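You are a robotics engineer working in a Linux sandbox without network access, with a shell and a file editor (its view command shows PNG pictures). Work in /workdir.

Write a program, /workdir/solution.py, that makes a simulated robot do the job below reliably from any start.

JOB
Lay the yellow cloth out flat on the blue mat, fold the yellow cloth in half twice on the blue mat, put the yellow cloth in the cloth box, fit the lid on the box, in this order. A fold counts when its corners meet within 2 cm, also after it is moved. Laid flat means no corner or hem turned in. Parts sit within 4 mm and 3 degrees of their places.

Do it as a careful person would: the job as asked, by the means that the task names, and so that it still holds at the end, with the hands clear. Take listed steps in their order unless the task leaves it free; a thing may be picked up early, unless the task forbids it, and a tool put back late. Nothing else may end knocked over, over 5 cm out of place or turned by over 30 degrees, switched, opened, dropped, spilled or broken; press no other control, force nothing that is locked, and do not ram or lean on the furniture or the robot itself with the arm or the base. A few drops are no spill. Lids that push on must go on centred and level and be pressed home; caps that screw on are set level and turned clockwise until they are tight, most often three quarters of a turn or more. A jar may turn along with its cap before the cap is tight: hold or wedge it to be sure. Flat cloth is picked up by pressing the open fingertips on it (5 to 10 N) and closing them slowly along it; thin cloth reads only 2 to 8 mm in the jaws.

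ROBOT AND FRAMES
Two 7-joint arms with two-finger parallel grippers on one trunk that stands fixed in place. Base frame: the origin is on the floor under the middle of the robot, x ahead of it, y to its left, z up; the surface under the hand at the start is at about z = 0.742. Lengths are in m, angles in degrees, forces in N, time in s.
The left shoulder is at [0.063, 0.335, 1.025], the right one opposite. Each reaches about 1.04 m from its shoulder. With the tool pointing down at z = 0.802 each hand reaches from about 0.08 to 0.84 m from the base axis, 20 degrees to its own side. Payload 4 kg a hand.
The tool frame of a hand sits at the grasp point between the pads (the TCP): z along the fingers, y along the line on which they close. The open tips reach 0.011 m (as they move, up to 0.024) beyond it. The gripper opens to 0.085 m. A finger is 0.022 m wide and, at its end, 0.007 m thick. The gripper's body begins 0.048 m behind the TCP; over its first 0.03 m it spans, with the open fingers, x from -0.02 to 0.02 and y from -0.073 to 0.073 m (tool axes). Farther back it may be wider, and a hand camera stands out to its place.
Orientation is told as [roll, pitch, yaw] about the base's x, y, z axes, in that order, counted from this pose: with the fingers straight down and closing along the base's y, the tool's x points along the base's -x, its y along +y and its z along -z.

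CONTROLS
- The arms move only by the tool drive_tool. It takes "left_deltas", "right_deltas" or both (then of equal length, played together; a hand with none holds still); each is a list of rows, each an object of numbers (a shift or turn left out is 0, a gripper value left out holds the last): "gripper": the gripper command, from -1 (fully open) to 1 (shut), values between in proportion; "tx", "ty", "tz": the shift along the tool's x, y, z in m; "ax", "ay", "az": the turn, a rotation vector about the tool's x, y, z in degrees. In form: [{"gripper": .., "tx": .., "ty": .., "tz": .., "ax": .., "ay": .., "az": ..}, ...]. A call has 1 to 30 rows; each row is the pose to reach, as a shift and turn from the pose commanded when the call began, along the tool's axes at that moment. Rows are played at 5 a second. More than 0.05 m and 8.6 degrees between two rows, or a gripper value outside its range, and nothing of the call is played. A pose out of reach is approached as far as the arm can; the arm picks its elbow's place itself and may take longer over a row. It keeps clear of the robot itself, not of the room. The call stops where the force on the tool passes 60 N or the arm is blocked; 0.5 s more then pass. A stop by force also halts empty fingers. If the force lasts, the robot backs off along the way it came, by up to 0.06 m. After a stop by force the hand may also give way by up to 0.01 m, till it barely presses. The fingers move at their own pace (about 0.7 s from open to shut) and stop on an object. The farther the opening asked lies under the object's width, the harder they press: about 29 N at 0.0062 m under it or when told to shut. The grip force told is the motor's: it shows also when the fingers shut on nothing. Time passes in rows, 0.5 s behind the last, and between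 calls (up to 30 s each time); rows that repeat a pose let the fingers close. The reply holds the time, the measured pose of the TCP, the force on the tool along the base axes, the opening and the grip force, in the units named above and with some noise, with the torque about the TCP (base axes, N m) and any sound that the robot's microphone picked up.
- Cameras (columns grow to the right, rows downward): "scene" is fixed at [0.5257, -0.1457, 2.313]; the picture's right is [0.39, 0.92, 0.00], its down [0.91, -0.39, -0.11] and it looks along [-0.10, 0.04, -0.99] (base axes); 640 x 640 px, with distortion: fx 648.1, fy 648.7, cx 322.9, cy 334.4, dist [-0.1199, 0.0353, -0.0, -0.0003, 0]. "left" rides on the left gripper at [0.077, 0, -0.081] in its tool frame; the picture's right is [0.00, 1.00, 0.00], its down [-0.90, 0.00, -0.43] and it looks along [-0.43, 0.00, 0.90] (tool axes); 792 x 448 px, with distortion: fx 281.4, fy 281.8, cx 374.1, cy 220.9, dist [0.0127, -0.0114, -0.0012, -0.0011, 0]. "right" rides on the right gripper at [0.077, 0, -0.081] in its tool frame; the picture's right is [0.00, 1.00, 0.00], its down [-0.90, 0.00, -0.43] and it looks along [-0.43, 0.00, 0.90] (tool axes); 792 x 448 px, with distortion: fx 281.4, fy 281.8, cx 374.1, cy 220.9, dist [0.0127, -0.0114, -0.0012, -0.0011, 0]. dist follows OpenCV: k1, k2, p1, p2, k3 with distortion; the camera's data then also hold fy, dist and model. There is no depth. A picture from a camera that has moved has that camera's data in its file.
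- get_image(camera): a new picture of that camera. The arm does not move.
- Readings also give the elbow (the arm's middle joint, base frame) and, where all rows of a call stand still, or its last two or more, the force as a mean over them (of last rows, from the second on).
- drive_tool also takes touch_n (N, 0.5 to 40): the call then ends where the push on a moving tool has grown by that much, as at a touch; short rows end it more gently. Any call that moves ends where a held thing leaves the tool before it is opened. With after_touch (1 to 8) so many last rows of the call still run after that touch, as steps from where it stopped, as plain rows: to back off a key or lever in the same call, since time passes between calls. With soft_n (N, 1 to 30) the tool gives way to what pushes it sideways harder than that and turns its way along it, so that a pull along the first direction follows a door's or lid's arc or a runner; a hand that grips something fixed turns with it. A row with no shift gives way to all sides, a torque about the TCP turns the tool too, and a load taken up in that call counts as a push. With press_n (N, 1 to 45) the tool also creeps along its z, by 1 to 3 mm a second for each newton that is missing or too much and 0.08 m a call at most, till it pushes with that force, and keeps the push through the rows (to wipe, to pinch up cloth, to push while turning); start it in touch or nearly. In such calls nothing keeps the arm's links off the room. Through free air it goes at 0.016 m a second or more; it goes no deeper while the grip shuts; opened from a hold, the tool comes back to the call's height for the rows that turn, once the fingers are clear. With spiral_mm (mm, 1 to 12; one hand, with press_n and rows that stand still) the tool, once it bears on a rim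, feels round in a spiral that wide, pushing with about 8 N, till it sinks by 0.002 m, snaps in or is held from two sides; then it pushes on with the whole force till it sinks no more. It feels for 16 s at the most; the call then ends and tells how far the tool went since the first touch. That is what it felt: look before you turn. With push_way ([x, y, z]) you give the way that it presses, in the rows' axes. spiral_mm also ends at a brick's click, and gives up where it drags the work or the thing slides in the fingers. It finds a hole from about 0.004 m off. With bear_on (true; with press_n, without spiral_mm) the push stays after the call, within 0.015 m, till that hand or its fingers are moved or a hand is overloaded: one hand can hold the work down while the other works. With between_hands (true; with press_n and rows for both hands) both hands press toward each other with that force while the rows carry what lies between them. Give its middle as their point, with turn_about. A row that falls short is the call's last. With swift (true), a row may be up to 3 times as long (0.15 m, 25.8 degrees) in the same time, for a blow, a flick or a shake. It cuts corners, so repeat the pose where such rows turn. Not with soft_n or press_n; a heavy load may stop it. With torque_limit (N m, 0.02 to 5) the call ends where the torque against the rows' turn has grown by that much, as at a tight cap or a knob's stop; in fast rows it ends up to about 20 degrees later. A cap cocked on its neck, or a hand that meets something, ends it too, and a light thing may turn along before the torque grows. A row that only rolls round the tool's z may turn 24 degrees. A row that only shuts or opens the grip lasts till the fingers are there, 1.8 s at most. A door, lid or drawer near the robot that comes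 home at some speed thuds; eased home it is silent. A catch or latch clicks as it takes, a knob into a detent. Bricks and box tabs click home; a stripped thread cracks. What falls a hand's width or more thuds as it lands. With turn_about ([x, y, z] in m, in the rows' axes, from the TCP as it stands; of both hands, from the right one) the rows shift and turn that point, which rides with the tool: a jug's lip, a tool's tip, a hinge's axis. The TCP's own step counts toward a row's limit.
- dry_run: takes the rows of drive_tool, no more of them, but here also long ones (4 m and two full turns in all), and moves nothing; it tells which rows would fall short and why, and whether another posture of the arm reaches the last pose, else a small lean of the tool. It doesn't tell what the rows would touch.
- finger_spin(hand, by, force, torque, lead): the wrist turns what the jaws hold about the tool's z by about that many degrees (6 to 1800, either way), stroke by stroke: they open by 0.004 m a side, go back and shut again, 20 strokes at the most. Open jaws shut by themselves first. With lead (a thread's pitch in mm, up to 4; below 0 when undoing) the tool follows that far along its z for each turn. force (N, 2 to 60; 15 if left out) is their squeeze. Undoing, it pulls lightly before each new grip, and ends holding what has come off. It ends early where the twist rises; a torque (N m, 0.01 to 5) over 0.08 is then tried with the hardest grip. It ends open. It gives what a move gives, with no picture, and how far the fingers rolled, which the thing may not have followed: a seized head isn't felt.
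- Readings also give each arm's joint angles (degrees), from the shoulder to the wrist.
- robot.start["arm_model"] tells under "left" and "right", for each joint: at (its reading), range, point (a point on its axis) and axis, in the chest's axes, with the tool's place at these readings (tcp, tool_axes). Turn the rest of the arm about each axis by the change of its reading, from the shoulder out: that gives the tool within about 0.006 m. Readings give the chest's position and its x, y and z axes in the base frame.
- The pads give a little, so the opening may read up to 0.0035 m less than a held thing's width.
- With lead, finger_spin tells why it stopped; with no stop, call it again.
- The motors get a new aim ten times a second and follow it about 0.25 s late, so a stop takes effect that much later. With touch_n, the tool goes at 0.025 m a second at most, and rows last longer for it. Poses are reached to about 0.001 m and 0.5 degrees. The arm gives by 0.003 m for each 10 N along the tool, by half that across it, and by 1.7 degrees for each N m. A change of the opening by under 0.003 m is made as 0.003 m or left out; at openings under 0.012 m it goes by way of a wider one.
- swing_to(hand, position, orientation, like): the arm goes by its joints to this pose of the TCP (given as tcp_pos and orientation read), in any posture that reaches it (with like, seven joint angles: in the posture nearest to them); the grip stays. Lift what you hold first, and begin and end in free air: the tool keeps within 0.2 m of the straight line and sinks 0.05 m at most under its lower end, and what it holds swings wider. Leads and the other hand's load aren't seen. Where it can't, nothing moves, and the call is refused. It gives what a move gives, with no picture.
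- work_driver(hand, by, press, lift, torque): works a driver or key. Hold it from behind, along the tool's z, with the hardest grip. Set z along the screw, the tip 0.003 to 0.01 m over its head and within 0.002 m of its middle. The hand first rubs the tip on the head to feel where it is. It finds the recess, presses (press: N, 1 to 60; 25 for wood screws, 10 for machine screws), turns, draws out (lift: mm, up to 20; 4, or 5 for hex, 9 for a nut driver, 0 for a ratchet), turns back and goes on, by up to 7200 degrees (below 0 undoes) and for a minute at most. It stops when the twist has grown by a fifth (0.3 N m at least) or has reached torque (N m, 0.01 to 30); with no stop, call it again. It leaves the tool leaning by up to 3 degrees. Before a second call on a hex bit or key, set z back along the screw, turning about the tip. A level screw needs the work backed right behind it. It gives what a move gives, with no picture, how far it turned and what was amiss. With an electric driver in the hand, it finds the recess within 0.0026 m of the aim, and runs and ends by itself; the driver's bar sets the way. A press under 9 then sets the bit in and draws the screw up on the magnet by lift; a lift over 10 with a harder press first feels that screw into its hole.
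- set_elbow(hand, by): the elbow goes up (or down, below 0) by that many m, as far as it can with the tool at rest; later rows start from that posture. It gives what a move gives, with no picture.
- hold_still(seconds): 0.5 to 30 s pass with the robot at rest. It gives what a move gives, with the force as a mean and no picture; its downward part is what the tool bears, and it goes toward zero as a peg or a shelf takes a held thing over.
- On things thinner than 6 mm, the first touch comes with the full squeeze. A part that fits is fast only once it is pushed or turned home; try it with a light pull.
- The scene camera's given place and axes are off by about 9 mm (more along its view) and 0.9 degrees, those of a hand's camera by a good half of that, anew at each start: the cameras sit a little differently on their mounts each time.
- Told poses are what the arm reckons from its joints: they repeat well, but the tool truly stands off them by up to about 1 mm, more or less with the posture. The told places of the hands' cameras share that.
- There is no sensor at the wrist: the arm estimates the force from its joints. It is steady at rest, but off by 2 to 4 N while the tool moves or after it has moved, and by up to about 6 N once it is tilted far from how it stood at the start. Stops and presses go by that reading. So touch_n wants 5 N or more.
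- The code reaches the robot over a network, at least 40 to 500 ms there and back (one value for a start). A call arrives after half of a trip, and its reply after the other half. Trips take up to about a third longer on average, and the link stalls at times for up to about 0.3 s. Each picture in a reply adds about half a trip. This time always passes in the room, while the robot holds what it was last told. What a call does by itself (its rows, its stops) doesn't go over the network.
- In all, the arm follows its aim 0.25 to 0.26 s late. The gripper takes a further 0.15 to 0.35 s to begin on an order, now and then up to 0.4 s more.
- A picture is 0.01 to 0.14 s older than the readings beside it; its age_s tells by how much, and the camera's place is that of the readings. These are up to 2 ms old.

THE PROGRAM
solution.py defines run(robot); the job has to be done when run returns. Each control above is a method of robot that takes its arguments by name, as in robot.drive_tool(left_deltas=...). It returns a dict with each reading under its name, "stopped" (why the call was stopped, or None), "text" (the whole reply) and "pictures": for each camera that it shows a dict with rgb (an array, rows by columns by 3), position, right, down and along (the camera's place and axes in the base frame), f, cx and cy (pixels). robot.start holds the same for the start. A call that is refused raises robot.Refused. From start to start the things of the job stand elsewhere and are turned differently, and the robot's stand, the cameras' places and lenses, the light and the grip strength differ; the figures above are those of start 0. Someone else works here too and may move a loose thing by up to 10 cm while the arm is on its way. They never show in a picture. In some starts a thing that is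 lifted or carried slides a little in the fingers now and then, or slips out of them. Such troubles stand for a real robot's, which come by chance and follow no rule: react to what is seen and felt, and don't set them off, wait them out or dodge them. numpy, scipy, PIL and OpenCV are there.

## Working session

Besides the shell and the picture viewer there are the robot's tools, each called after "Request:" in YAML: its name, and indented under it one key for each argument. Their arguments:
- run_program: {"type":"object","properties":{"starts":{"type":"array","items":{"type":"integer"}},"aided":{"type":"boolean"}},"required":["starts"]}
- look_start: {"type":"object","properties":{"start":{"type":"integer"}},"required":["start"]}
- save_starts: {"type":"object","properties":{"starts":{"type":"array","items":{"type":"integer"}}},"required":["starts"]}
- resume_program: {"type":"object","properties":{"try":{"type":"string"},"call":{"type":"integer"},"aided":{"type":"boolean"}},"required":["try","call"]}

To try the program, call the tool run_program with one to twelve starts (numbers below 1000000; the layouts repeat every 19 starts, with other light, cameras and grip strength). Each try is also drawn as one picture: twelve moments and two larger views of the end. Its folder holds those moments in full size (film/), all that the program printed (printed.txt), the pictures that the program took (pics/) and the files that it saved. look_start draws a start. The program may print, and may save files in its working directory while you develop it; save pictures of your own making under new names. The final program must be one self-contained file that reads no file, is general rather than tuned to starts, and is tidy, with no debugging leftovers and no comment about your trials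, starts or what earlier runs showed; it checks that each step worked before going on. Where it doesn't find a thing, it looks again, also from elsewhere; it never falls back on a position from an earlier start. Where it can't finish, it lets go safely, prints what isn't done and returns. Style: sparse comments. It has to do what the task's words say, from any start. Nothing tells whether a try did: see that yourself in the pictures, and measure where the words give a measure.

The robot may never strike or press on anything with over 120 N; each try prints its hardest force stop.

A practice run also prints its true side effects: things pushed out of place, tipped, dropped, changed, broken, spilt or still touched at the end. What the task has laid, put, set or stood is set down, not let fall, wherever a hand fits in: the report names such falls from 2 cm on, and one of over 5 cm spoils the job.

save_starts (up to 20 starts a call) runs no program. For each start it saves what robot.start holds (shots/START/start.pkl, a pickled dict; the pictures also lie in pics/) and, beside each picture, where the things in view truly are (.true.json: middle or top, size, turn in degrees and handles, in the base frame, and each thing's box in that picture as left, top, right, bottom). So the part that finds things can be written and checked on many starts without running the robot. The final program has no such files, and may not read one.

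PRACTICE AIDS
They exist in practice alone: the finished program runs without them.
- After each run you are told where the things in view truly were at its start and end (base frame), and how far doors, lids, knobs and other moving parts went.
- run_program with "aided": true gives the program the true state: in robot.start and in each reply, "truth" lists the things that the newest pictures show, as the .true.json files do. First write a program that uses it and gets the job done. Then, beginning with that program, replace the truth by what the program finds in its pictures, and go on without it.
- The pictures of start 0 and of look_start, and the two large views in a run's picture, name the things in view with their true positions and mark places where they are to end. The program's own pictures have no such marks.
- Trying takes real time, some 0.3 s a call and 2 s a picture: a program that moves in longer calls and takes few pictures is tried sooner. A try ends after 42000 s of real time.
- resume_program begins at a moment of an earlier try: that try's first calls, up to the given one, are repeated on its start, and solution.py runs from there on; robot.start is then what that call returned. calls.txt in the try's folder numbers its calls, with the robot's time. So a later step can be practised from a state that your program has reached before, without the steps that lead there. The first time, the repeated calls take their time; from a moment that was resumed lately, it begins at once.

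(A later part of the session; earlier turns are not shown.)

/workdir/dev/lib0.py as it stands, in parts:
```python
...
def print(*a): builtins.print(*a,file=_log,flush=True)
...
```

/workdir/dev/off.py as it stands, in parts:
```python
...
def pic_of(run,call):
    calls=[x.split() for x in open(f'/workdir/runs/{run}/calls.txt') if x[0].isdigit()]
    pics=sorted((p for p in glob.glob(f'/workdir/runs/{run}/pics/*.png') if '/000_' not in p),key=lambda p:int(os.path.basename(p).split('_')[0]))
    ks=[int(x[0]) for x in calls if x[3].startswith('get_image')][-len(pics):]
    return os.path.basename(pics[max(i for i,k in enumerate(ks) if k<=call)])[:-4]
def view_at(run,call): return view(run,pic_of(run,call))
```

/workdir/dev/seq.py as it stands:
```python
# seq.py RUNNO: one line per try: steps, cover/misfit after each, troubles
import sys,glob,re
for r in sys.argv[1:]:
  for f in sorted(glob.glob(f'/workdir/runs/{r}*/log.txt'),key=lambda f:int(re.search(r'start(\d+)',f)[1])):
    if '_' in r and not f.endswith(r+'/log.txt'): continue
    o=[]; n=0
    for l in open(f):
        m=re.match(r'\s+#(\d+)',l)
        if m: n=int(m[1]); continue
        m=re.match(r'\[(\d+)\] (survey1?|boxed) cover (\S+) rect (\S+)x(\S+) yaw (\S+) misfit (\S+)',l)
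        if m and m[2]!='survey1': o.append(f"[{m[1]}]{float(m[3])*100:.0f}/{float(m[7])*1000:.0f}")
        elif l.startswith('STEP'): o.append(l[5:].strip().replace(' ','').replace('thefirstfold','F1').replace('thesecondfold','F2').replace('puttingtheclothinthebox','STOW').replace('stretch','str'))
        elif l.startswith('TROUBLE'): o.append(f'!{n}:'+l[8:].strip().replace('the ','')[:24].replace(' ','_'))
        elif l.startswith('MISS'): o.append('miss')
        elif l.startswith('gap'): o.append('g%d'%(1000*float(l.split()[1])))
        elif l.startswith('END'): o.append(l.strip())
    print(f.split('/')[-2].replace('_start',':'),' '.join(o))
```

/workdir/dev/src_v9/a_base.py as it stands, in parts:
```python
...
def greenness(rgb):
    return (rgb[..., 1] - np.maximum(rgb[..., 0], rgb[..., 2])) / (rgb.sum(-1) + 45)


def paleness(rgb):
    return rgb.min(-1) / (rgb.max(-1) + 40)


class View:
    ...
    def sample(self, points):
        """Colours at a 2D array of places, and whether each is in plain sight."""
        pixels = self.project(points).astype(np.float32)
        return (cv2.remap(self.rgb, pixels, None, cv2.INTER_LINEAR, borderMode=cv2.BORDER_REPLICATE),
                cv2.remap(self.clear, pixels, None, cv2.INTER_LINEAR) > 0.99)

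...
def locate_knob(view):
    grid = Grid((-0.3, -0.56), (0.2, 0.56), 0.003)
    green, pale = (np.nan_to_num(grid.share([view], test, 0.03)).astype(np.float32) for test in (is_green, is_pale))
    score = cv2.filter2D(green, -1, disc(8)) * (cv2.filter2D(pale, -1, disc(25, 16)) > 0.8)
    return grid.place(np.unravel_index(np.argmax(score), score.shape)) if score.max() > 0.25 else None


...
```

Request:
run_program:
  starts: [68,69,70,71,72,73,74,75,76,77,78,79]
  aided: true

```text
start 68: the program ran to its end; ended at 542 s after 244 calls; force stops 0; side effects: none; picture: runs/097_start68/film.png
truly, at the start (base frame, m): yellow cloth middle [0.54, -0.019, 0.762], its own corners [[0.499, -0.015, 0.743], [0.465, -0.084, 0.748], [0.551, -0.105, 0.748], [0.639, 0.129, 0.743]], 26% lying open; blue mat top [0.531, -0.002, 0.742], turned -178.0 degrees; cloth box top [0.498, -0.348, 0.746], turned -88.0 degrees; box lid middle [0.465, 0.425, 0.761], turned -106.0 degrees; cloth box middle [0.498, -0.348, 0.764], turned -88.0 degrees
truly, at the end (base frame, m): yellow cloth middle [0.497, -0.338, 0.749], its own corners [[0.406, -0.258, 0.75], [0.416, -0.256, 0.747], [0.417, -0.246, 0.747], [0.414, -0.248, 0.747]], 27% lying open; blue mat top [0.531, -0.002, 0.742], turned -178.0 degrees; cloth box top [0.498, -0.348, 0.746], turned -88.0 degrees; box lid middle [0.497, -0.349, 0.799], turned -88.0 degrees; cloth box middle [0.498, -0.348, 0.764], turned -88.0 degrees; flanged steel tube middle [0.469, 0.647, 0.77], turned -88.0 degrees; short steel stub middle [0.389, 0.639, 0.758], turned -88.0 degrees; small copper blank middle [0.573, 0.633, 0.77], turned 2.0 degrees; flanged steel tube middle [0.396, 0.714, 0.77], turned -88.0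 degrees; bronze bellows middle [0.476, 0.722, 0.777], turned -88.0 degrees; small copper blank middle [0.571, 0.677, 0.77], turned 2.0 degrees; large steel blank middle [0.57, 0.721, 0.777], turned 2.0 degrees

start 69: the program ran to its end; ended at 491 s after 265 calls; force stops 0; side effects: none; picture: runs/097_start69/film.png
truly, at the start (base frame, m): yellow cloth middle [0.636, 0.013, 0.762], its own corners [[0.592, 0.039, 0.743], [0.527, -0.019, 0.751], [0.628, -0.054, 0.743], [0.736, 0.151, 0.743]], 27% lying open; blue mat top [0.575, 0.044, 0.742], turned 178.0 degrees; cloth box top [0.514, -0.298, 0.746], turned -92.0 degrees; box lid middle [0.633, 0.344, 0.761], turned 72.0 degrees; cloth box middle [0.514, -0.298, 0.764], turned -92.0 degrees
truly, at the end (base frame, m): yellow cloth middle [0.516, -0.288, 0.749], its own corners [[0.438, -0.202, 0.748], [0.442, -0.203, 0.747], [0.43, -0.21, 0.762], [0.43, -0.204, 0.754]], 26% lying open; blue mat top [0.575, 0.044, 0.742], turned 178.0 degrees; cloth box top [0.514, -0.298, 0.746], turned -92.0 degrees; box lid middle [0.514, -0.298, 0.799], turned 87.0 degrees; cloth box middle [0.514, -0.298, 0.764], turned -92.0 degrees; flanged steel tube middle [0.567, 0.696, 0.77], turned -92.0 degrees; short steel stub middle [0.487, 0.694, 0.758], turned -92.0 degrees; small copper blank middle [0.67, 0.674, 0.77], turned -2.0 degrees; flanged steel tube middle [0.5, 0.769, 0.77], turned -92.0 degrees; bronze bellows middle [0.58, 0.771, 0.777], turned -92.0 degrees; small copper blank middle [0.672, 0.717, 0.77], turned -2.0 degrees; large steel blank middle [0.674, 0.761, 0.777], turned -2.0 degrees

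start 70: the program ran to its end; ended at 678 s after 303 calls; force stops 0; side effects: none; picture: runs/097_start70/film.png
truly, at the start (base frame, m): yellow cloth middle [0.54, -0.103, 0.763], its own corners [[0.51, -0.076, 0.743], [0.449, -0.159, 0.749], [0.548, -0.187, 0.743], [0.647, 0.018, 0.744]], 23% lying open; blue mat top [0.552, -0.031, 0.742], turned 176.0 degrees; cloth box top [0.48, -0.371, 0.746], turned -94.0 degrees; box lid middle [0.605, 0.268, 0.761], turned -114.0 degrees; cloth box middle [0.48, -0.371, 0.764], turned -94.0 degrees
truly, at the end (base frame, m): yellow cloth middle [0.478, -0.359, 0.749], its own corners [[0.391, -0.269, 0.75], [0.4, -0.268, 0.748], [0.4, -0.274, 0.747], [0.4, -0.273, 0.754]], 27% lying open; blue mat top [0.552, -0.031, 0.742], turned 176.0 degrees; cloth box top [0.48, -0.371, 0.746], turned -94.0 degrees; box lid middle [0.479, -0.371, 0.799], turned -94.0 degrees; cloth box middle [0.48, -0.371, 0.764], turned -94.0 degrees; flanged steel tube middle [0.562, 0.621, 0.77], turned -94.0 degrees; short steel stub middle [0.482, 0.622, 0.758], turned -94.0 degrees; small copper blank middle [0.665, 0.596, 0.77], turned -4.0 degrees; flanged steel tube middle [0.498, 0.696, 0.77], turned -94.0 degrees; small copper blank middle [0.668, 0.64, 0.77], turned -4.0 degrees; bronze bellows middle [0.578, 0.696, 0.777], turned -94.0 degrees; large steel blank middle [0.671, 0.684, 0.777], turned -4.0 degrees

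start 71: the program ran to its end; ended at 680 s after 330 calls; force stops 0; side effects: none; picture: runs/097_start71/film.png
truly, at the start (base frame, m): yellow cloth middle [0.558, -0.072, 0.765], its own corners [[0.532, -0.048, 0.742], [0.47, -0.13, 0.751], [0.571, -0.126, 0.759], [0.689, 0.025, 0.745]], 22% lying open; blue mat top [0.543, -0.043, 0.742], turned -179.0 degrees; cloth box top [0.504, -0.388, 0.746], turned -89.0 degrees; box lid middle [0.577, 0.323, 0.761], turned -31.0 degrees; cloth box middle [0.504, -0.388, 0.764], turned -89.0 degrees
truly, at the end (base frame, m): yellow cloth middle [0.496, -0.379, 0.749], its own corners [[0.41, -0.306, 0.747], [0.411, -0.296, 0.747], [0.398, -0.299, 0.747], [0.408, -0.304, 0.749]], 27% lying open; blue mat top [0.543, -0.043, 0.742], turned -179.0 degrees; cloth box top [0.505, -0.388, 0.746], turned -89.0 degrees; box lid middle [0.506, -0.386, 0.799], turned 1.0 degrees; cloth box middle [0.505, -0.388, 0.764], turned -89.0 degrees; flanged steel tube middle [0.491, 0.607, 0.77], turned -89.0 degrees; short steel stub middle [0.411, 0.6, 0.758], turned -89.0 degrees; small copper blank middle [0.595, 0.591, 0.77], turned 1.0 degrees; flanged steel tube middle [0.419, 0.675, 0.77], turned -89.0 degrees; bronze bellows middle [0.499, 0.682, 0.777], turned -89.0 degrees; small copper blank middle [0.594, 0.635, 0.77], turned 1.0 degrees; large steel blank middle [0.593, 0.679, 0.777], turned 1.0 degrees

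start 72: the program ran to its end; ended at 103 s after 82 calls; force stops 0; side effects: none; picture: runs/097_start72/film.png
truly, at the start (base frame, m): yellow cloth middle [0.584, 0.149, 0.761], its own corners [[0.544, 0.167, 0.743], [0.504, 0.07, 0.75], [0.607, 0.08, 0.743], [0.63, 0.296, 0.753]], 30% lying open; blue mat top [0.592, 0.09, 0.742], turned -174.0 degrees; cloth box top [0.582, -0.257, 0.746], turned -84.0 degrees; box lid middle [0.589, 0.398, 0.761], turned 151.0 degrees; cloth box middle [0.582, -0.257, 0.764], turned -84.0 degrees
truly, at the end (base frame, m): yellow cloth middle [0.584, 0.149, 0.761], its own corners [[0.544, 0.167, 0.743], [0.504, 0.07, 0.75], [0.607, 0.08, 0.743], [0.622, 0.297, 0.743]], 30% lying open; blue mat top [0.592, 0.09, 0.742], turned -174.0 degrees; cloth box top [0.582, -0.257, 0.746], turned -84.0 degrees; box lid middle [0.469, 0.504, 0.761], turned -178.0 degrees; cloth box middle [0.582, -0.257, 0.764], turned -84.0 degrees; flanged steel tube middle [0.486, 0.734, 0.77], turned -84.0 degrees; short steel stub middle [0.407, 0.72, 0.758], turned -84.0 degrees; small copper blank middle [0.591, 0.727, 0.77], turned 6.0 degrees; flanged steel tube middle [0.409, 0.796, 0.77], turned -84.0 degrees; small copper blank middle [0.587, 0.771, 0.77], turned 6.0 degrees; bronze bellows middle [0.488, 0.81, 0.777], turned -84.0 degrees; large steel blank middle [0.582, 0.815, 0.777], turned 6.0 degrees
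Not done: laying the cloth flat, the first fold, the second fold, putting the cloth in the box, fitting the lid (the lid could not be moved).

start 73: the program ran to its end; ended at 451 s after 230 calls; force stops 0; side effects: none; picture: runs/097_start73/film.png
truly, at the start (base frame, m): yellow cloth middle [0.583, 0.064, 0.76], its own corners [[0.541, 0.092, 0.743], [0.497, -0.01, 0.768], [0.575, -0.01, 0.743], [0.711, 0.193, 0.743]], 31% lying open; blue mat top [0.609, 0.085, 0.742], turned -177.0 degrees; cloth box top [0.582, -0.261, 0.746], turned -87.0 degrees; box lid middle [0.606, 0.395, 0.761], turned 53.0 degrees; cloth box middle [0.582, -0.261, 0.764], turned -87.0 degrees
truly, at the end (base frame, m): yellow cloth middle [0.58, -0.242, 0.749], its own corners [[0.494, -0.154, 0.747], [0.494, -0.17, 0.747], [0.487, -0.17, 0.75], [0.493, -0.154, 0.748]], 27% lying open; blue mat top [0.609, 0.085, 0.742], turned -177.0 degrees; cloth box top [0.582, -0.261, 0.746], turned -87.0 degrees; box lid middle [0.583, -0.259, 0.799], turned 93.0 degrees; cloth box middle [0.582, -0.261, 0.764], turned -87.0 degrees; flanged steel tube middle [0.534, 0.733, 0.77], turned -87.0 degrees; short steel stub middle [0.455, 0.724, 0.758], turned -87.0 degrees; small copper blank middle [0.639, 0.721, 0.77], turned 3.0 degrees; flanged steel tube middle [0.46, 0.799, 0.77], turned -87.0 degrees; small copper blank middle [0.637, 0.765, 0.77], turned 3.0 degrees; bronze bellows middle [0.54, 0.809, 0.777], turned -87.0 degrees; large steel blank middle [0.634, 0.809, 0.777], turned 3.0 degrees

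start 74: the program ran to its end; ended at 645 s after 299 calls; force stops 0; side effects: none; picture: runs/097_start74/film.png
truly, at the start (base frame, m): yellow cloth middle [0.505, -0.055, 0.764], its own corners [[0.456, -0.028, 0.743], [0.415, -0.111, 0.744], [0.534, -0.126, 0.743], [0.62, 0.073, 0.772]], 22% lying open; blue mat top [0.529, -0.013, 0.742], turned -176.0 degrees; cloth box top [0.505, -0.36, 0.746], turned -86.0 degrees; box lid middle [0.519, 0.345, 0.761], turned -169.0 degrees; cloth box middle [0.505, -0.36, 0.764], turned -86.0 degrees
truly, at the end (base frame, m): yellow cloth middle [0.502, -0.357, 0.75], its own corners [[0.42, -0.272, 0.748], [0.422, -0.276, 0.747], [0.418, -0.276, 0.755], [0.415, -0.272, 0.748]], 25% lying open; blue mat top [0.529, -0.013, 0.742], turned -176.0 degrees; cloth box top [0.505, -0.36, 0.746], turned -86.0 degrees; box lid middle [0.507, -0.357, 0.799], turned -177.0 degrees; cloth box middle [0.505, -0.36, 0.764], turned -86.0 degrees; flanged steel tube middle [0.452, 0.634, 0.77], turned -86.0 degrees; short steel stub middle [0.373, 0.624, 0.758], turned -86.0 degrees; small copper blank middle [0.557, 0.623, 0.77], turned 4.0 degrees; flanged steel tube middle [0.378, 0.7, 0.77], turned -86.0 degrees; small copper blank middle [0.554, 0.667, 0.77], turned 4.0 degrees; large steel blank middle [0.551, 0.711, 0.777], turned 4.0 degrees

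start 75: the program ran to its end; ended at 322 s after 142 calls; force stops 0; side effects: none; picture: runs/097_start75/film.png
truly, at the start (base frame, m): yellow cloth middle [0.586, 0.094, 0.761], its own corners [[0.549, 0.105, 0.743], [0.524, 0.006, 0.754], [0.63, 0.02, 0.749], [0.628, 0.256, 0.746]], 23% lying open; blue mat top [0.596, 0.051, 0.742], turned -177.0 degrees; cloth box top [0.569, -0.296, 0.746], turned -87.0 degrees; box lid middle [0.553, 0.419, 0.761], turned -119.0 degrees; cloth box middle [0.569, -0.296, 0.764], turned -87.0 degrees
truly, at the end (base frame, m): yellow cloth middle [0.505, 0.086, 0.763], its own corners [[0.528, 0.077, 0.743], [0.487, 0.182, 0.751], [0.629, 0.076, 0.743], [0.618, 0.027, 0.743]], 17% lying open; blue mat top [0.596, 0.051, 0.742], turned -177.0 degrees; cloth box top [0.569, -0.296, 0.746], turned -87.0 degrees; box lid middle [0.493, 0.476, 0.761], turned -87.0 degrees; cloth box middle [0.569, -0.296, 0.764], turned -87.0 degrees; flanged steel tube middle [0.524, 0.699, 0.77], turned -87.0 degrees; short steel stub middle [0.444, 0.689, 0.758], turned -87.0 degrees; small copper blank middle [0.629, 0.686, 0.77], turned 3.0 degrees; flanged steel tube middle [0.45, 0.765, 0.77], turned -87.0 degrees; small copper blank middle [0.626, 0.73, 0.77], turned 3.0 degrees; bronze bellows middle [0.53, 0.774, 0.777], turned -87.0 degrees; large steel blank middle [0.624, 0.774, 0.777], turned 3.0 degrees
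Not done: laying the cloth flat, the first fold, the second fold, putting the cloth in the box, fitting the lid (the left hand fell short).

start 76: the program ran to its end; ended at 522 s after 244 calls; force stops 0; side effects: none; picture: runs/097_start76/film.png
truly, at the start (base frame, m): yellow cloth middle [0.453, -0.203, 0.761], its own corners [[0.423, -0.176, 0.743], [0.344, -0.227, 0.75], [0.434, -0.273, 0.743], [0.575, -0.105, 0.743]], 25% lying open; blue mat top [0.453, -0.121, 0.742], turned 178.0 degrees; cloth box top [0.396, -0.464, 0.746], turned -92.0 degrees; box lid middle [0.485, 0.258, 0.761], turned -78.0 degrees; cloth box middle [0.396, -0.464, 0.764], turned -92.0 degrees
truly, at the end (base frame, m): yellow cloth middle [0.394, -0.452, 0.75], its own corners [[0.308, -0.367, 0.749], [0.308, -0.364, 0.748], [0.304, -0.366, 0.747], [0.323, -0.368, 0.747]], 26% lying open; blue mat top [0.453, -0.121, 0.742], turned 178.0 degrees; cloth box top [0.397, -0.464, 0.746], turned -92.0 degrees; box lid middle [0.399, -0.464, 0.799], turned -91.0 degrees; cloth box middle [0.397, -0.464, 0.764], turned -92.0 degrees; flanged steel tube middle [0.437, 0.53, 0.77], turned -92.0 degrees; short steel stub middle [0.357, 0.528, 0.758], turned -92.0 degrees; small copper blank middle [0.54, 0.509, 0.77], turned -2.0 degrees; small copper blank middle [0.541, 0.553, 0.77], turned -2.0 degrees; bronze bellows middle [0.449, 0.605, 0.777], turned -92.0 degrees; large steel blank middle [0.543, 0.597, 0.777], turned -2.0 degrees

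start 77: the program ran to its end; ended at 500 s after 249 calls; force stops 0; side effects: none; picture: runs/097_start77/film.png
truly, at the start (base frame, m): yellow cloth middle [0.502, -0.035, 0.761], its own corners [[0.467, -0.006, 0.743], [0.407, -0.074, 0.745], [0.493, -0.112, 0.743], [0.623, 0.081, 0.743]], 27% lying open; blue mat top [0.556, -0.048, 0.742], turned -174.0 degrees; cloth box top [0.543, -0.396, 0.746], turned -84.0 degrees; box lid middle [0.572, 0.291, 0.761], turned 13.0 degrees; cloth box middle [0.543, -0.396, 0.764], turned -84.0 degrees
truly, at the end (base frame, m): yellow cloth middle [0.54, -0.403, 0.749], its own corners [[0.455, -0.323, 0.752], [0.452, -0.328, 0.747], [0.453, -0.315, 0.747], [0.453, -0.318, 0.753]], 26% lying open; blue mat top [0.556, -0.048, 0.742], turned -174.0 degrees; cloth box top [0.543, -0.396, 0.746], turned -84.0 degrees; box lid middle [0.544, -0.397, 0.799], turned 6.0 degrees; cloth box middle [0.543, -0.396, 0.764], turned -84.0 degrees; flanged steel tube middle [0.456, 0.596, 0.77], turned -84.0 degrees; short steel stub middle [0.377, 0.583, 0.758], turned -84.0 degrees; small copper blank middle [0.561, 0.588, 0.77], turned 6.0 degrees; flanged steel tube middle [0.379, 0.659, 0.77], turned -84.0 degrees; bronze bellows middle [0.458, 0.672, 0.777], turned -84.0 degrees; small copper blank middle [0.557, 0.632, 0.77], turned 6.0 degrees; large steel blank middle [0.552, 0.676, 0.777], turned 6.0 degrees

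start 78: the program ran to its end; ended at 708 s after 327 calls; force stops 0; side effects: none; picture: runs/097_start78/film.png
truly, at the start (base frame, m): yellow cloth middle [0.472, -0.063, 0.759], its own corners [[0.447, -0.051, 0.743], [0.395, -0.132, 0.749], [0.512, -0.124, 0.743], [0.536, 0.07, 0.743]], 26% lying open; blue mat top [0.538, -0.014, 0.742], turned 179.0 degrees; cloth box top [0.487, -0.358, 0.746], turned -91.0 degrees; box lid middle [0.523, 0.3, 0.761], turned -30.0 degrees; cloth box middle [0.487, -0.358, 0.764], turned -91.0 degrees
truly, at the end (base frame, m): yellow cloth middle [0.487, -0.345, 0.749], its own corners [[0.404, -0.259, 0.753], [0.406, -0.261, 0.747], [0.404, -0.259, 0.748], [0.4, -0.26, 0.748]], 26% lying open; blue mat top [0.538, -0.014, 0.742], turned 179.0 degrees; cloth box top [0.487, -0.358, 0.746], turned -91.0 degrees; box lid middle [0.489, -0.356, 0.799], turned -1.0 degrees; cloth box middle [0.487, -0.358, 0.764], turned -91.0 degrees; flanged steel tube middle [0.511, 0.637, 0.77], turned -91.0 degrees; short steel stub middle [0.431, 0.634, 0.758], turned -91.0 degrees; small copper blank middle [0.615, 0.618, 0.77], turned -1.0 degrees; flanged steel tube middle [0.442, 0.708, 0.77], turned -91.0 degrees; bronze bellows middle [0.522, 0.712, 0.777], turned -91.0 degrees; small copper blank middle [0.615, 0.662, 0.77], turned -1.0 degrees; large steel blank middle [0.616, 0.706, 0.777], turned -1.0 degrees

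start 79: the program ran to its end; ended at 661 s after 330 calls; force stops 0; side effects: none; picture: runs/097_start79/film.png
truly, at the start (base frame, m): yellow cloth middle [0.557, -0.044, 0.762], its own corners [[0.52, -0.025, 0.743], [0.468, -0.076, 0.762], [0.552, -0.115, 0.748], [0.678, 0.067, 0.744]], 22% lying open; blue mat top [0.593, -0.047, 0.742], turned 173.0 degrees; cloth box top [0.505, -0.383, 0.746], turned -97.0 degrees; box lid middle [0.71, 0.291, 0.761], turned 74.0 degrees; short steel stub middle [0.555, 0.608, 0.758], turned -97.0 degrees; flanged steel tube middle [0.574, 0.682, 0.77], turned -97.0 degrees; flanged steel tube middle [0.635, 0.604, 0.77], turned -97.0 degrees; bronze bellows middle [0.578, 0.757, 0.777], turned -97.0 degrees; bronze bellows middle [0.654, 0.677, 0.777], turned -97.0 degrees; cloth box middle [0.505, -0.383, 0.764], turned -97.0 degrees; flanged steel tube middle [0.658, 0.752, 0.77], turned -97.0 degrees; small copper blank middle [0.736, 0.573, 0.77], turned -7.0 degrees; small copper blank middle [0.741, 0.617, 0.77], turned -7.0 degrees; large steel blank middle [0.746, 0.661, 0.777], turned -7.0 degrees; large steel blank middle [0.752, 0.704, 0.777], turned -7.0 degrees; blank holder middle [0.748, 0.661, 0.754], turned -97.0 degrees
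truly, at the end (base frame, m): yellow cloth middle [0.561, -0.011, 0.743], its own corners [[0.37, -0.172, 0.743], [0.398, 0.181, 0.743], [0.752, 0.15, 0.743], [0.715, -0.193, 0.763]], 100% lying open; blue mat top [0.593, -0.047, 0.742], turned 173.0 degrees; cloth box top [0.505, -0.383, 0.746], turned -97.0 degrees; box lid middle [0.567, 0.39, 0.761], turned 83.0 degrees; cloth box middle [0.505, -0.383, 0.764], turned -97.0 degrees
  ^^^^^^^^^^^^^^^^^^^^^^^^^^^^^^^^
RuntimeError: call limit
```

```bash
cd /workdir; python3 dev/f2t.py 097; python3 dev/st.py 097; python3 dev/seq.py 097; grep -h STAGGER runs/097_*/log.txt | tr '\n' ';'
```

```text
68:149 y -2  -2 in 15 -18 l:1.6 r:1.6 hang xz (  9  -1)(  1  -4)(  5   0) down (  5  -5)(  6   3)(  4   3) G9 G9 G25 G16
69:181 y  2  -1 in 18 -13 l:1.9 r:1.5 hang xz ( 13  -2)(  4  -2)(  5   6) down ( 21  -1)( 13   1)(  4  -3) G21 G21 G19
70:210 y -3 -12 in 15 -18 l:1.8 r:1.8 hang xz ( 23   0)( 13   1)( 11  16) down ( 11 -11)( 11   0)(  8 -15) G17 G19 G16 G10
71:215 y -2 -12 in 17 -21 l:1.9 r:1.5 l:1.5 hang xz ( 20   5)( 14   0)( 28   4) down ( 14 -12)( 17   0)( 24  -4) G24 G23 G18 G13 G13
73:146 y  0   1 in 15 -16 l:1.5 r:1.5 hang xz (  7   1)(-10  -1)(  3   3) down (  3 -15)(  2   1)(  4  -1) G16 G15 G18
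74:214 y -1  -2 in 17 -15 l:1.6 r:1.6 hang xz (  7  -2)( -2  -4)(  4   2) down (  7  -8)(  6   1)(  4  -2) G10 G9 G9
76:159 y  8   2 in 19 -13 l:1.5 r:1.5 hang xz (  8   8)(-13   3)(  5   3) down ( 11 -13)( -7  -9)(  4  -3) G18 G18 G19
77:156 y  0   2 in 16 -16 l:1.9 r:1.5 hang xz (  8  -2)( -6  -4)( 10  -1) down (  1 -13)(  2   3)( 10   2) G17 G16 G15 G13
78:195 y -2  -3 in 14 -18 l:1.6 r:1.9 hang xz ( 16   2)(  0  -2)(  9   2) down (  7  -8)(  7   1)(  9  -1) G10 G11 G6
68:173 r:9.6/41 r:10.0/36 r:9.6/39 | top (6 -6)(6 2)(4 2)G9 | gat (6 -6)(6 2)(2 -2)G8 | dra (3 -7)(7 1)(-9 -13)G21 | dra (-2 -7)(3 1)(-16 -16)G25 | rel (-1 -9)(4 0)(-15 -16)G25 | top (1 -8)(3 1)(-10 -20)G25 | top (1 -8)(3 1)(-9 -10)G16
69:202 r:3.0/21 | top (21 -2)(13 1)(4 -5)G21 | gat (20 -2)(12 1)(3 -8)G22 | dra (16 -11)(10 -5)(-1 -6)G21 | dra (11 -5)(8 -2)(-3 -5)G20 | rel (11 -5)(8 -2)(-3 -5)G20 | top (12 1)(8 2)(1 -6)G19
70:240 r:4.6/6 r:2.8/45 | top (12 -10)(13 1)(8 -15)G19 | top (11 -12)(12 0)(8 -7)G16 | gat (11 -12)(13 0)(8 -8)G16 | dra (8 -14)(11 -4)(5 -10)G16 | dra (7 -8)(9 -2)(7 -8)G11 | rel (6 -8)(9 -2)(7 -7)G10 | top (9 -4)(9 2)(9 -3)G10
71:245 r:3.0/33 | top (14 -13)(16 -2)(23 -6)G23 | top (14 -12)(16 -1)(9 -7)G18 | gat (14 -12)(16 -1)(10 -8)G18 | dra (10 -15)(16 -4)(8 -10)G18 | dra (9 -12)(13 -1)(12 -8)G15 | rel (7 -12)(12 -2)(10 -8)G13 | top (10 -9)(12 2)(12 -4)G13 | top (12 -7)(12 3)(9 -5)G13
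73:167 r:1.5/38 | top (3 -13)(1 2)(4 1)G15 | gat (4 -15)(2 1)(2 -4)G16 | dra (-4 -14)(2 0)(-10 -7)G15 | dra (-9 -14)(0 0)(-14 -10)G17 | rel (-8 -14)(1 0)(-14 -10)G18 | top (0 -17)(1 0)(-7 -16)G18
74:236 r:2.8/12 | top (6 -7)(6 1)(4 -3)G9 | gat (6 -7)(6 1)(3 -2)G9 | dra (5 -8)(7 0)(4 -2)G9 | dra (5 -6)(4 -2)(1 -4)G9 | rel (6 -6)(5 -2)(2 -5)G9 | top (7 -5)(5 -1)(3 -4)G9
76:181 r:3.4/11 | top (11 -12)(-7 -9)(4 -3)G18 | gat (11 -12)(-7 -9)(3 -5)G18 | dra (9 -12)(-8 -7)(1 -5)G17 | dra (13 -5)(-5 -2)(-1 -3)G18 | rel (14 -7)(-4 -2)(-1 -3)G18 | top (15 -4)(-4 -2)(0 -3)G19
77:178 r:2.3/23 | top (2 -12)(3 2)(10 2)G16 | gat (1 -12)(2 3)(6 -9)G15 | dra (-1 -11)(3 3)(3 -12)G15 | dra (-3 -10)(0 3)(-3 -14)G17 | rel (-4 -11)(0 1)(-3 -13)G14 | top (-2 -11)(0 2)(-1 -13)G15 | top (-2 -10)(0 3)(1 -5)G13
78:216 r:2.9/44 | top (8 -8)(7 2)(10 0)G11 | gat (8 -8)(7 2)(10 0)G11 | dra (6 -7)(8 0)(9 -2)G10 | dra (4 -2)(4 0)(4 -1)G6 | rel (4 -3)(4 -1)(4 -1)G6 | top (5 -1)(4 1)(4 1)G6
097:68 [38]24/63 open g323 [73]60/129 edge31 g304 [97]69/11 draw [106]99/5 F1 [123]51/6 F2 [157]25/11 STOW [182]27/17 END 5
097:69 [38]27/64 open g246 [73]35/114 open g306 [107]66/108 edge28 g319 [128]67/14 draw [137]100/8 F1 [154]51/8 F2 [188]26/12 STOW [211]26/16 END 5
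097:70 [38]21/68 open g240 [74]54/56 hem23 !75:cloth_is_no_longer_where [84]54/56 hem23 !85:cloth_is_no_longer_where [94]54/56 hem23 !95:cloth_is_no_longer_where [104]54/57 open g225 [137]72/35 edge30 g303 [158]68/11 draw [167]100/9 F1 [184]51/6 F2 [217]26/9 STOW [249]26/8 END 5
097:71 [38]21/79 open g321 [75]45/47 edge29 miss g249 [104]37/56 open g304 [140]73/51 edge29 g303 [161]68/11 draw [170]100/8 F1 [188]51/10 F2 [223]26/9 STOW [254]26/8 !276:(suppressed)_stopped_in_ END 5
097:72 !40:(suppressed)_lid_is_no_l !49:(suppressed)_lid_is_no_l !58:(suppressed)_lid_is_no_l !71:(suppressed)_knob_is_not END 0
097:73 [38]30/82 open g316 [72]79/71 edge34 g306 [93]72/9 draw [102]100/6 F1 [119]51/6 F2 [153]26/7 STOW [176]27/12 END 5
097:74 [38]24/85 open g268 [75]39/110 hem25 g248 [100]54/58 edge27 g277 [122]58/21 hem26 g194 [141]68/78 edge31 g296 [162]66/26 draw [171]100/8 F1 [188]51/6 F2 [222]26/9 STOW [245]25/13 END 5
097:75 [38]22/62 open g294 [74]27/52 open g226 [109]50/79 hem22 miss !126:right_hand_fell_short !130:(suppressed)_right_hand_ !134:(suppressed)_left_hand_f END 0
097:76 [38]24/58 open g238 [73]53/81 edge22 g205 [93]62/34 edge29 g304 [114]69/9 draw [123]100/7 F1 [140]50/9 F2 [167]26/9 STOW [190]26/6 END 5
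097:77 [38]26/71 open miss g287 [81]51/104 edge28 g302 [104]70/9 draw [113]100/5 F1 [130]51/4 F2 [164]26/6 STOW [187]26/8 END 5
097:78 [38]26/42 open miss !47:cloth_is_no_longer_where [56]26/51 open g346 [91]55/119 hem36 g366 [112]77/87 edge35 g297 [133]63/12 draw [142]99/10 brush [152]99/6 F1 [169]51/6 F2 [202]26/8 STOW [225]26/6 !239:(suppressed)_stopped_in_ !271:(suppressed)_stopped_in_ END 5
097:79 [38]22/74 open g248 [73]57/41 hem24 g172 [93]45/54 open g344 [127]45/101 edge33 g314 [148]66/34 draw [157]99/28 brush [167]99/11 F1 [184]51/6 F2 !199:a_corner_is_tucked_under [203]50/20 edge35 g304 [227]67/26 edge36 g311 [248]57/21 hem33 g290 [269]74/5 draw [278]101/11 brush [288]100/14 edge35 g308 [309]69/19 draw [318]101/10 brush [328]101/7 F1
STAGGER [0.0, 5.0] [3.0, 4.0];STAGGER [22.0, 4.0] [22.0, 8.0];STAGGER [12.0, 0.0] [12.0, 7.0];STAGGER [0.0, 7.0] [3.0, 3.0];STAGGER [2.0, 2.0] [8.0, 9.0];STAGGER [16.0, 10.0] [1.0, 1.0];STAGGER [8.0, 9.0] [1.0, 1.0];STAGGER [5.0, 9.0] [1.0, 0.0];STAGGER [0.0, 23.0] [0.0, 1.0];STAGGER [5.0, 10.0] [0.0, -1.0];STAGGER [4.0, 13.0] [1.0, 1.0];STAGGER [5.0, 9.0] [1.0, 0.0];STAGGER [0.0, 6.0] [2.0, 2.0];STAGGER [16.0, 0.0] [16.0, 6.0];STAGGER [3.0, 8.0] [2.0, 2.0];STAGGER [4.0, 6.0] [0.0, 2.0];STAGGER [0.0, 11.0] [9.0, 6.0];STAGGER [0.0, 5.0] [1.0, 1.0];STAGGER [0.0, 10.0] [4.0, 3.0];STAGGER [14.0, 9.0] [1.0, 2.0];STAGGER [7.0, 8.0] [1.0, 2.0];STAGGER [0.0, 11.0] [2.0, 2.0];STAGGER [0.0, 7.0] [1.0, 1.0];
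```

```bash
cd /workdir && grep -v "^    #" runs/097_start72/log.txt | cut -c1-200 | sed -n 8,60p; echo; tail -32 runs/097_start75/log.txt | cut -c1-260
```

```text
knob [0.0298, 0.3065] 0.038
held [0.0286, 0.308] -34.7009 0.256 0.86 [-0.0, 0.0, 0.0]
  TRUE box lid [0.0269, 0.3064, 0.03] yaw -35.1 tilt 0
find knob [-0.036, 0.559]
  TRUE box lid [-0.0793, 0.4233, 0.019] yaw -4.1 tilt 0
knob [-0.036, 0.587] 0.038
knob [0.018, 0.569] 0.038
TROUBLE (suppressed) the lid is no longer where it was seen
find knob [-0.033, 0.559]
  TRUE box lid [-0.0793, 0.4233, 0.019] yaw -4.1 tilt 0
knob [0.023, 0.555] 0.038
knob [-0.011, 0.556] 0.038
TROUBLE (suppressed) the lid is no longer where it was seen
find knob [-0.039, 0.559]
  TRUE box lid [-0.0793, 0.4233, 0.019] yaw -4.1 tilt 0
knob [-0.037, 0.587] 0.038
knob [-0.057, 0.562] 0.038
TROUBLE (suppressed) the lid is no longer where it was seen
find knob [-0.036, 0.559]
  TRUE box lid [-0.0793, 0.4233, 0.019] yaw -4.1 tilt 0
knob [-0.028, 0.557] 0.038
knob [-0.024, 0.557] 0.038
TROUBLE (suppressed) the knob is not in the fingers
find knob [-0.042, 0.559]
  TRUE box lid [-0.0793, 0.4233, 0.019] yaw -4.1 tilt 0
END 0
  TRUE box lid [-0.0793, 0.4233, 0.019] yaw -4.1 tilt 0
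  TRUE cloth box [-0.0476, -0.3454, 0.022] yaw -0.1 tilt 0

    #124 t=290.2 r [-0.0004, 0.048, 0.0008] err 0.0040 yaw 15 F [-1.2, 3.3, 3.4] w 0.0012 34.3 q [25, 76, -51, 39, 48, 79, 143] 
SHUT r:1.2/34
    #125 t=291.6 r [-0.0, 0.046, 0.0149] err 0.0012 yaw 15 F [-1.1, 2.1, -1.5] w 0.0012 33.5 q [25, 75, -51, 39, 48, 80, 144] 
GRIP 0 r:1.2/34
    #126 t=295.1 l [-0.0954, 0.0881, 0.3717] err 0.0044 yaw 58 F [15.4, -8.8, -0.4] w 0.0024 34.0 q [-6, 34, -65, 60, 32, 101, 71] 
    #126 t=295.1 r [0.0281, 0.0052, 0.3685] err 0.0162 yaw 15 F [-16.9, 13.1, -1.8] w 0.0016 33.8 q [23, 50, -55, 24, 43, 98, 154] 
TROUBLE the right hand fell short
    #127 t=299.0 l [-0.1114, 0.0838, 0.0438] err 0.0040 yaw 59 F [20.8, -13.8, -0.8] w 0.0024 33.4 q [-6, 49, -52, 102, 50, 52, 50] 
    #127 t=299.0 r [0.014, -0.0008, 0.0391] err 0.0028 yaw 16 F [-19.4, 12.6, -0.1] w 0.0016 33.9 q [9, 61, -50, 75, 54, 49, 132] 
    #128 t=302.4 l [-0.1058, 0.0819, 0.0472] err 0.0332 yaw 59 F [-0.7, 1.0, 1.0] w 0.0552 0.0 q [-6, 49, -52, 102, 50, 52, 49] 
    #128 t=302.4 r [0.008, 0.0038, 0.0388] err 0.0414 yaw 16 F [1.7, 0.1, -0.3] w 0.0556 0.1 q [9, 62, -50, 75, 53, 50, 132] 
    !! ["left hand out of reach, approached as far as the arm can: row 1 (row 1: the arm can't take that pose from this posture; short by 0.0 m and 3.0 degrees)", "right hand out of reach, approached as far as the arm can: row 1 (row 1: the arm can't take that
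    #129 t=303.4 r [0.008, 0.0038, 0.0388] err 0.0000 yaw 16 F [1.8, 0.1, -0.2] w 0.0556 0.2 q [9, 62, -50, 75, 53, 50, 132] 
LEAN 4
    #130 t=304.6 r [0.0296, -0.0165, 0.0723] err 0.0296 yaw 16 F [-0.3, 1.9, 1.1] w 0.0556 0.1 q [5, 62, -55, 68, 48, 56, 142] 
TROUBLE (suppressed) the right hand fell short
    #131 t=305.6 r [0.0296, -0.0166, 0.0718] err 0.0005 yaw 16 F [0.3, 1.7, 1.4] w 0.0556 0.0 q [5, 63, -55, 68, 48, 57, 142] 
    #132 t=306.7 r [0.0296, -0.0166, 0.0718] err 0.0005 yaw 16 F [0.3, 1.7, 1.5] w 0.0556 0.1 q [5, 63, -55, 68, 48, 57, 142] 
    #133 t=307.8 l [-0.106, 0.0823, 0.0472] err 0.0004 yaw 59 F [-0.6, 1.0, 0.0] w 0.0552 0.1 q [-6, 49, -52, 102, 50, 52, 49] 
    #134 t=308.8 l [-0.1215, 0.0916, 0.0617] err 0.0203 yaw 59 F [1.1, -0.9, 1.3] w 0.0552 0.0 q [-8, 46, -53, 105, 49, 51, 49] 
TROUBLE (suppressed) the left hand fell short
    #135 t=309.9 r [0.0296, -0.0166, 0.0718] err 0.0005 yaw 16 F [0.7, 1.5, 1.5] w 0.0556 0.1 q [5, 63, -55, 68, 48, 57, 142] 
    #136 t=310.9 r [0.0296, -0.0166, 0.0718] err 0.0005 yaw 16 F [0.7, 1.4, 1.4] w 0.0556 0.0 q [5, 63, -55, 68, 48, 57, 142] 
    #137 t=311.9 l [-0.1216, 0.0916, 0.0611] err 0.0006 yaw 59 F [0.8, -1.2, 1.5] w 0.0552 0.0 q [-8, 46, -53, 105, 49, 52, 49] 
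    #138 t=313.0 l [-0.1214, 0.0916, 0.0694] err 0.0006 yaw 59 F [-0.1, 1.3, -0.9] w 0.0552 0.1 q [-8, 45, -54, 104, 48, 53, 50] 
    #139 t=314.4 l [-0.1219, 0.0914, 0.0797] err 0.0004 yaw 59 F [0.9, 0.1, 1.2] w 0.0552 0.1 q [-9, 44, -55, 104, 47, 54, 51] 
    #139 t=314.4 r [0.0302, -0.016, 0.0798] err 0.0008 yaw 16 F [-0.2, 0.8, 0.5] w 0.0556 0.0 q [5, 62, -56, 68, 47, 57, 142] 
    #140 t=317.5 l [-0.0985, 0.4299, 0.2998] err 0.0016 yaw 26 F [0.8, 0.9, -0.9] w 0.0852 0.0 q [-62, 41, -84, 79, 40, 95, 134] 
    #141 t=321.6 r [-0.0981, -0.4292, 0.2996] err 0.0021 yaw -19 F [0.4, 0.7, 1.1] w 0.0828 0.1 q [-40, 32, -61, 75, 28, 88, 147] 
END 0
  TRUE box lid [-0.0795, 0.4295, 0.019] yaw -0.2 tilt 0
  TRUE cloth box [-0.0463, -0.3455, 0.022] yaw -0.2 tilt 0
```

```bash
cd /workdir && grep -n "find knob" -B1 runs/097_start72/log.txt | head -4 | cut -c1-150; cat > /tmp/k.py <<'E'
import sys; sys.path.insert(0,'/workdir/dev')
from off import *
v=view_at('097_start72',35); print(pic_of('097_start72',35))
g=np.clip(greenness(v.rgb)*1000,0,255)
cv2.imwrite('/tmp/a.png',np.hstack([v.rgb[...,::-1],np.dstack([g,g,255*(g>100)])]).astype(np.uint8))
print(locate_knob(v))
for p in ([-0.079,0.423,0.038],[-0.036,0.57,0.03],[-0.03,0.40,0.01]):
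    c=v.sample(np.array([[p]]))[0]; print(c,greenness(c),paleness(c))
E
python3 /tmp/k.py
```

```text
33-    #34 t=47.7 l [-0.0797, 0.43, 0.2696] err 0.0005 yaw 27 F [3.3, 0.5, 1.7] w 0.0851 0.0 q [-54, 26, -47, 83, 19, 79, 154] 
34:find knob [-0.036, 0.559]
--
44-    #43 t=58.4 l [-0.036, 0.5583, 0.2691] err 0.0011 yaw 39 F [1.3, -0.2, -1.2] w 0.0851 0.1 q [-54, 38, -39, 62, 22, 87, 156] 
042_left
[-0.036  0.559]
[[[ 43.291992 138.21875   57.291992]]] [[0.28515145]] [[0.24291492]]
[[[ 62.289062 103.02344   71.22656 ]]] [[0.11293948]] [[0.43551648]]
[[[254.90625 251.83301 238.8125 ]]] [[-0.00388746]] [[0.80979127]]
```

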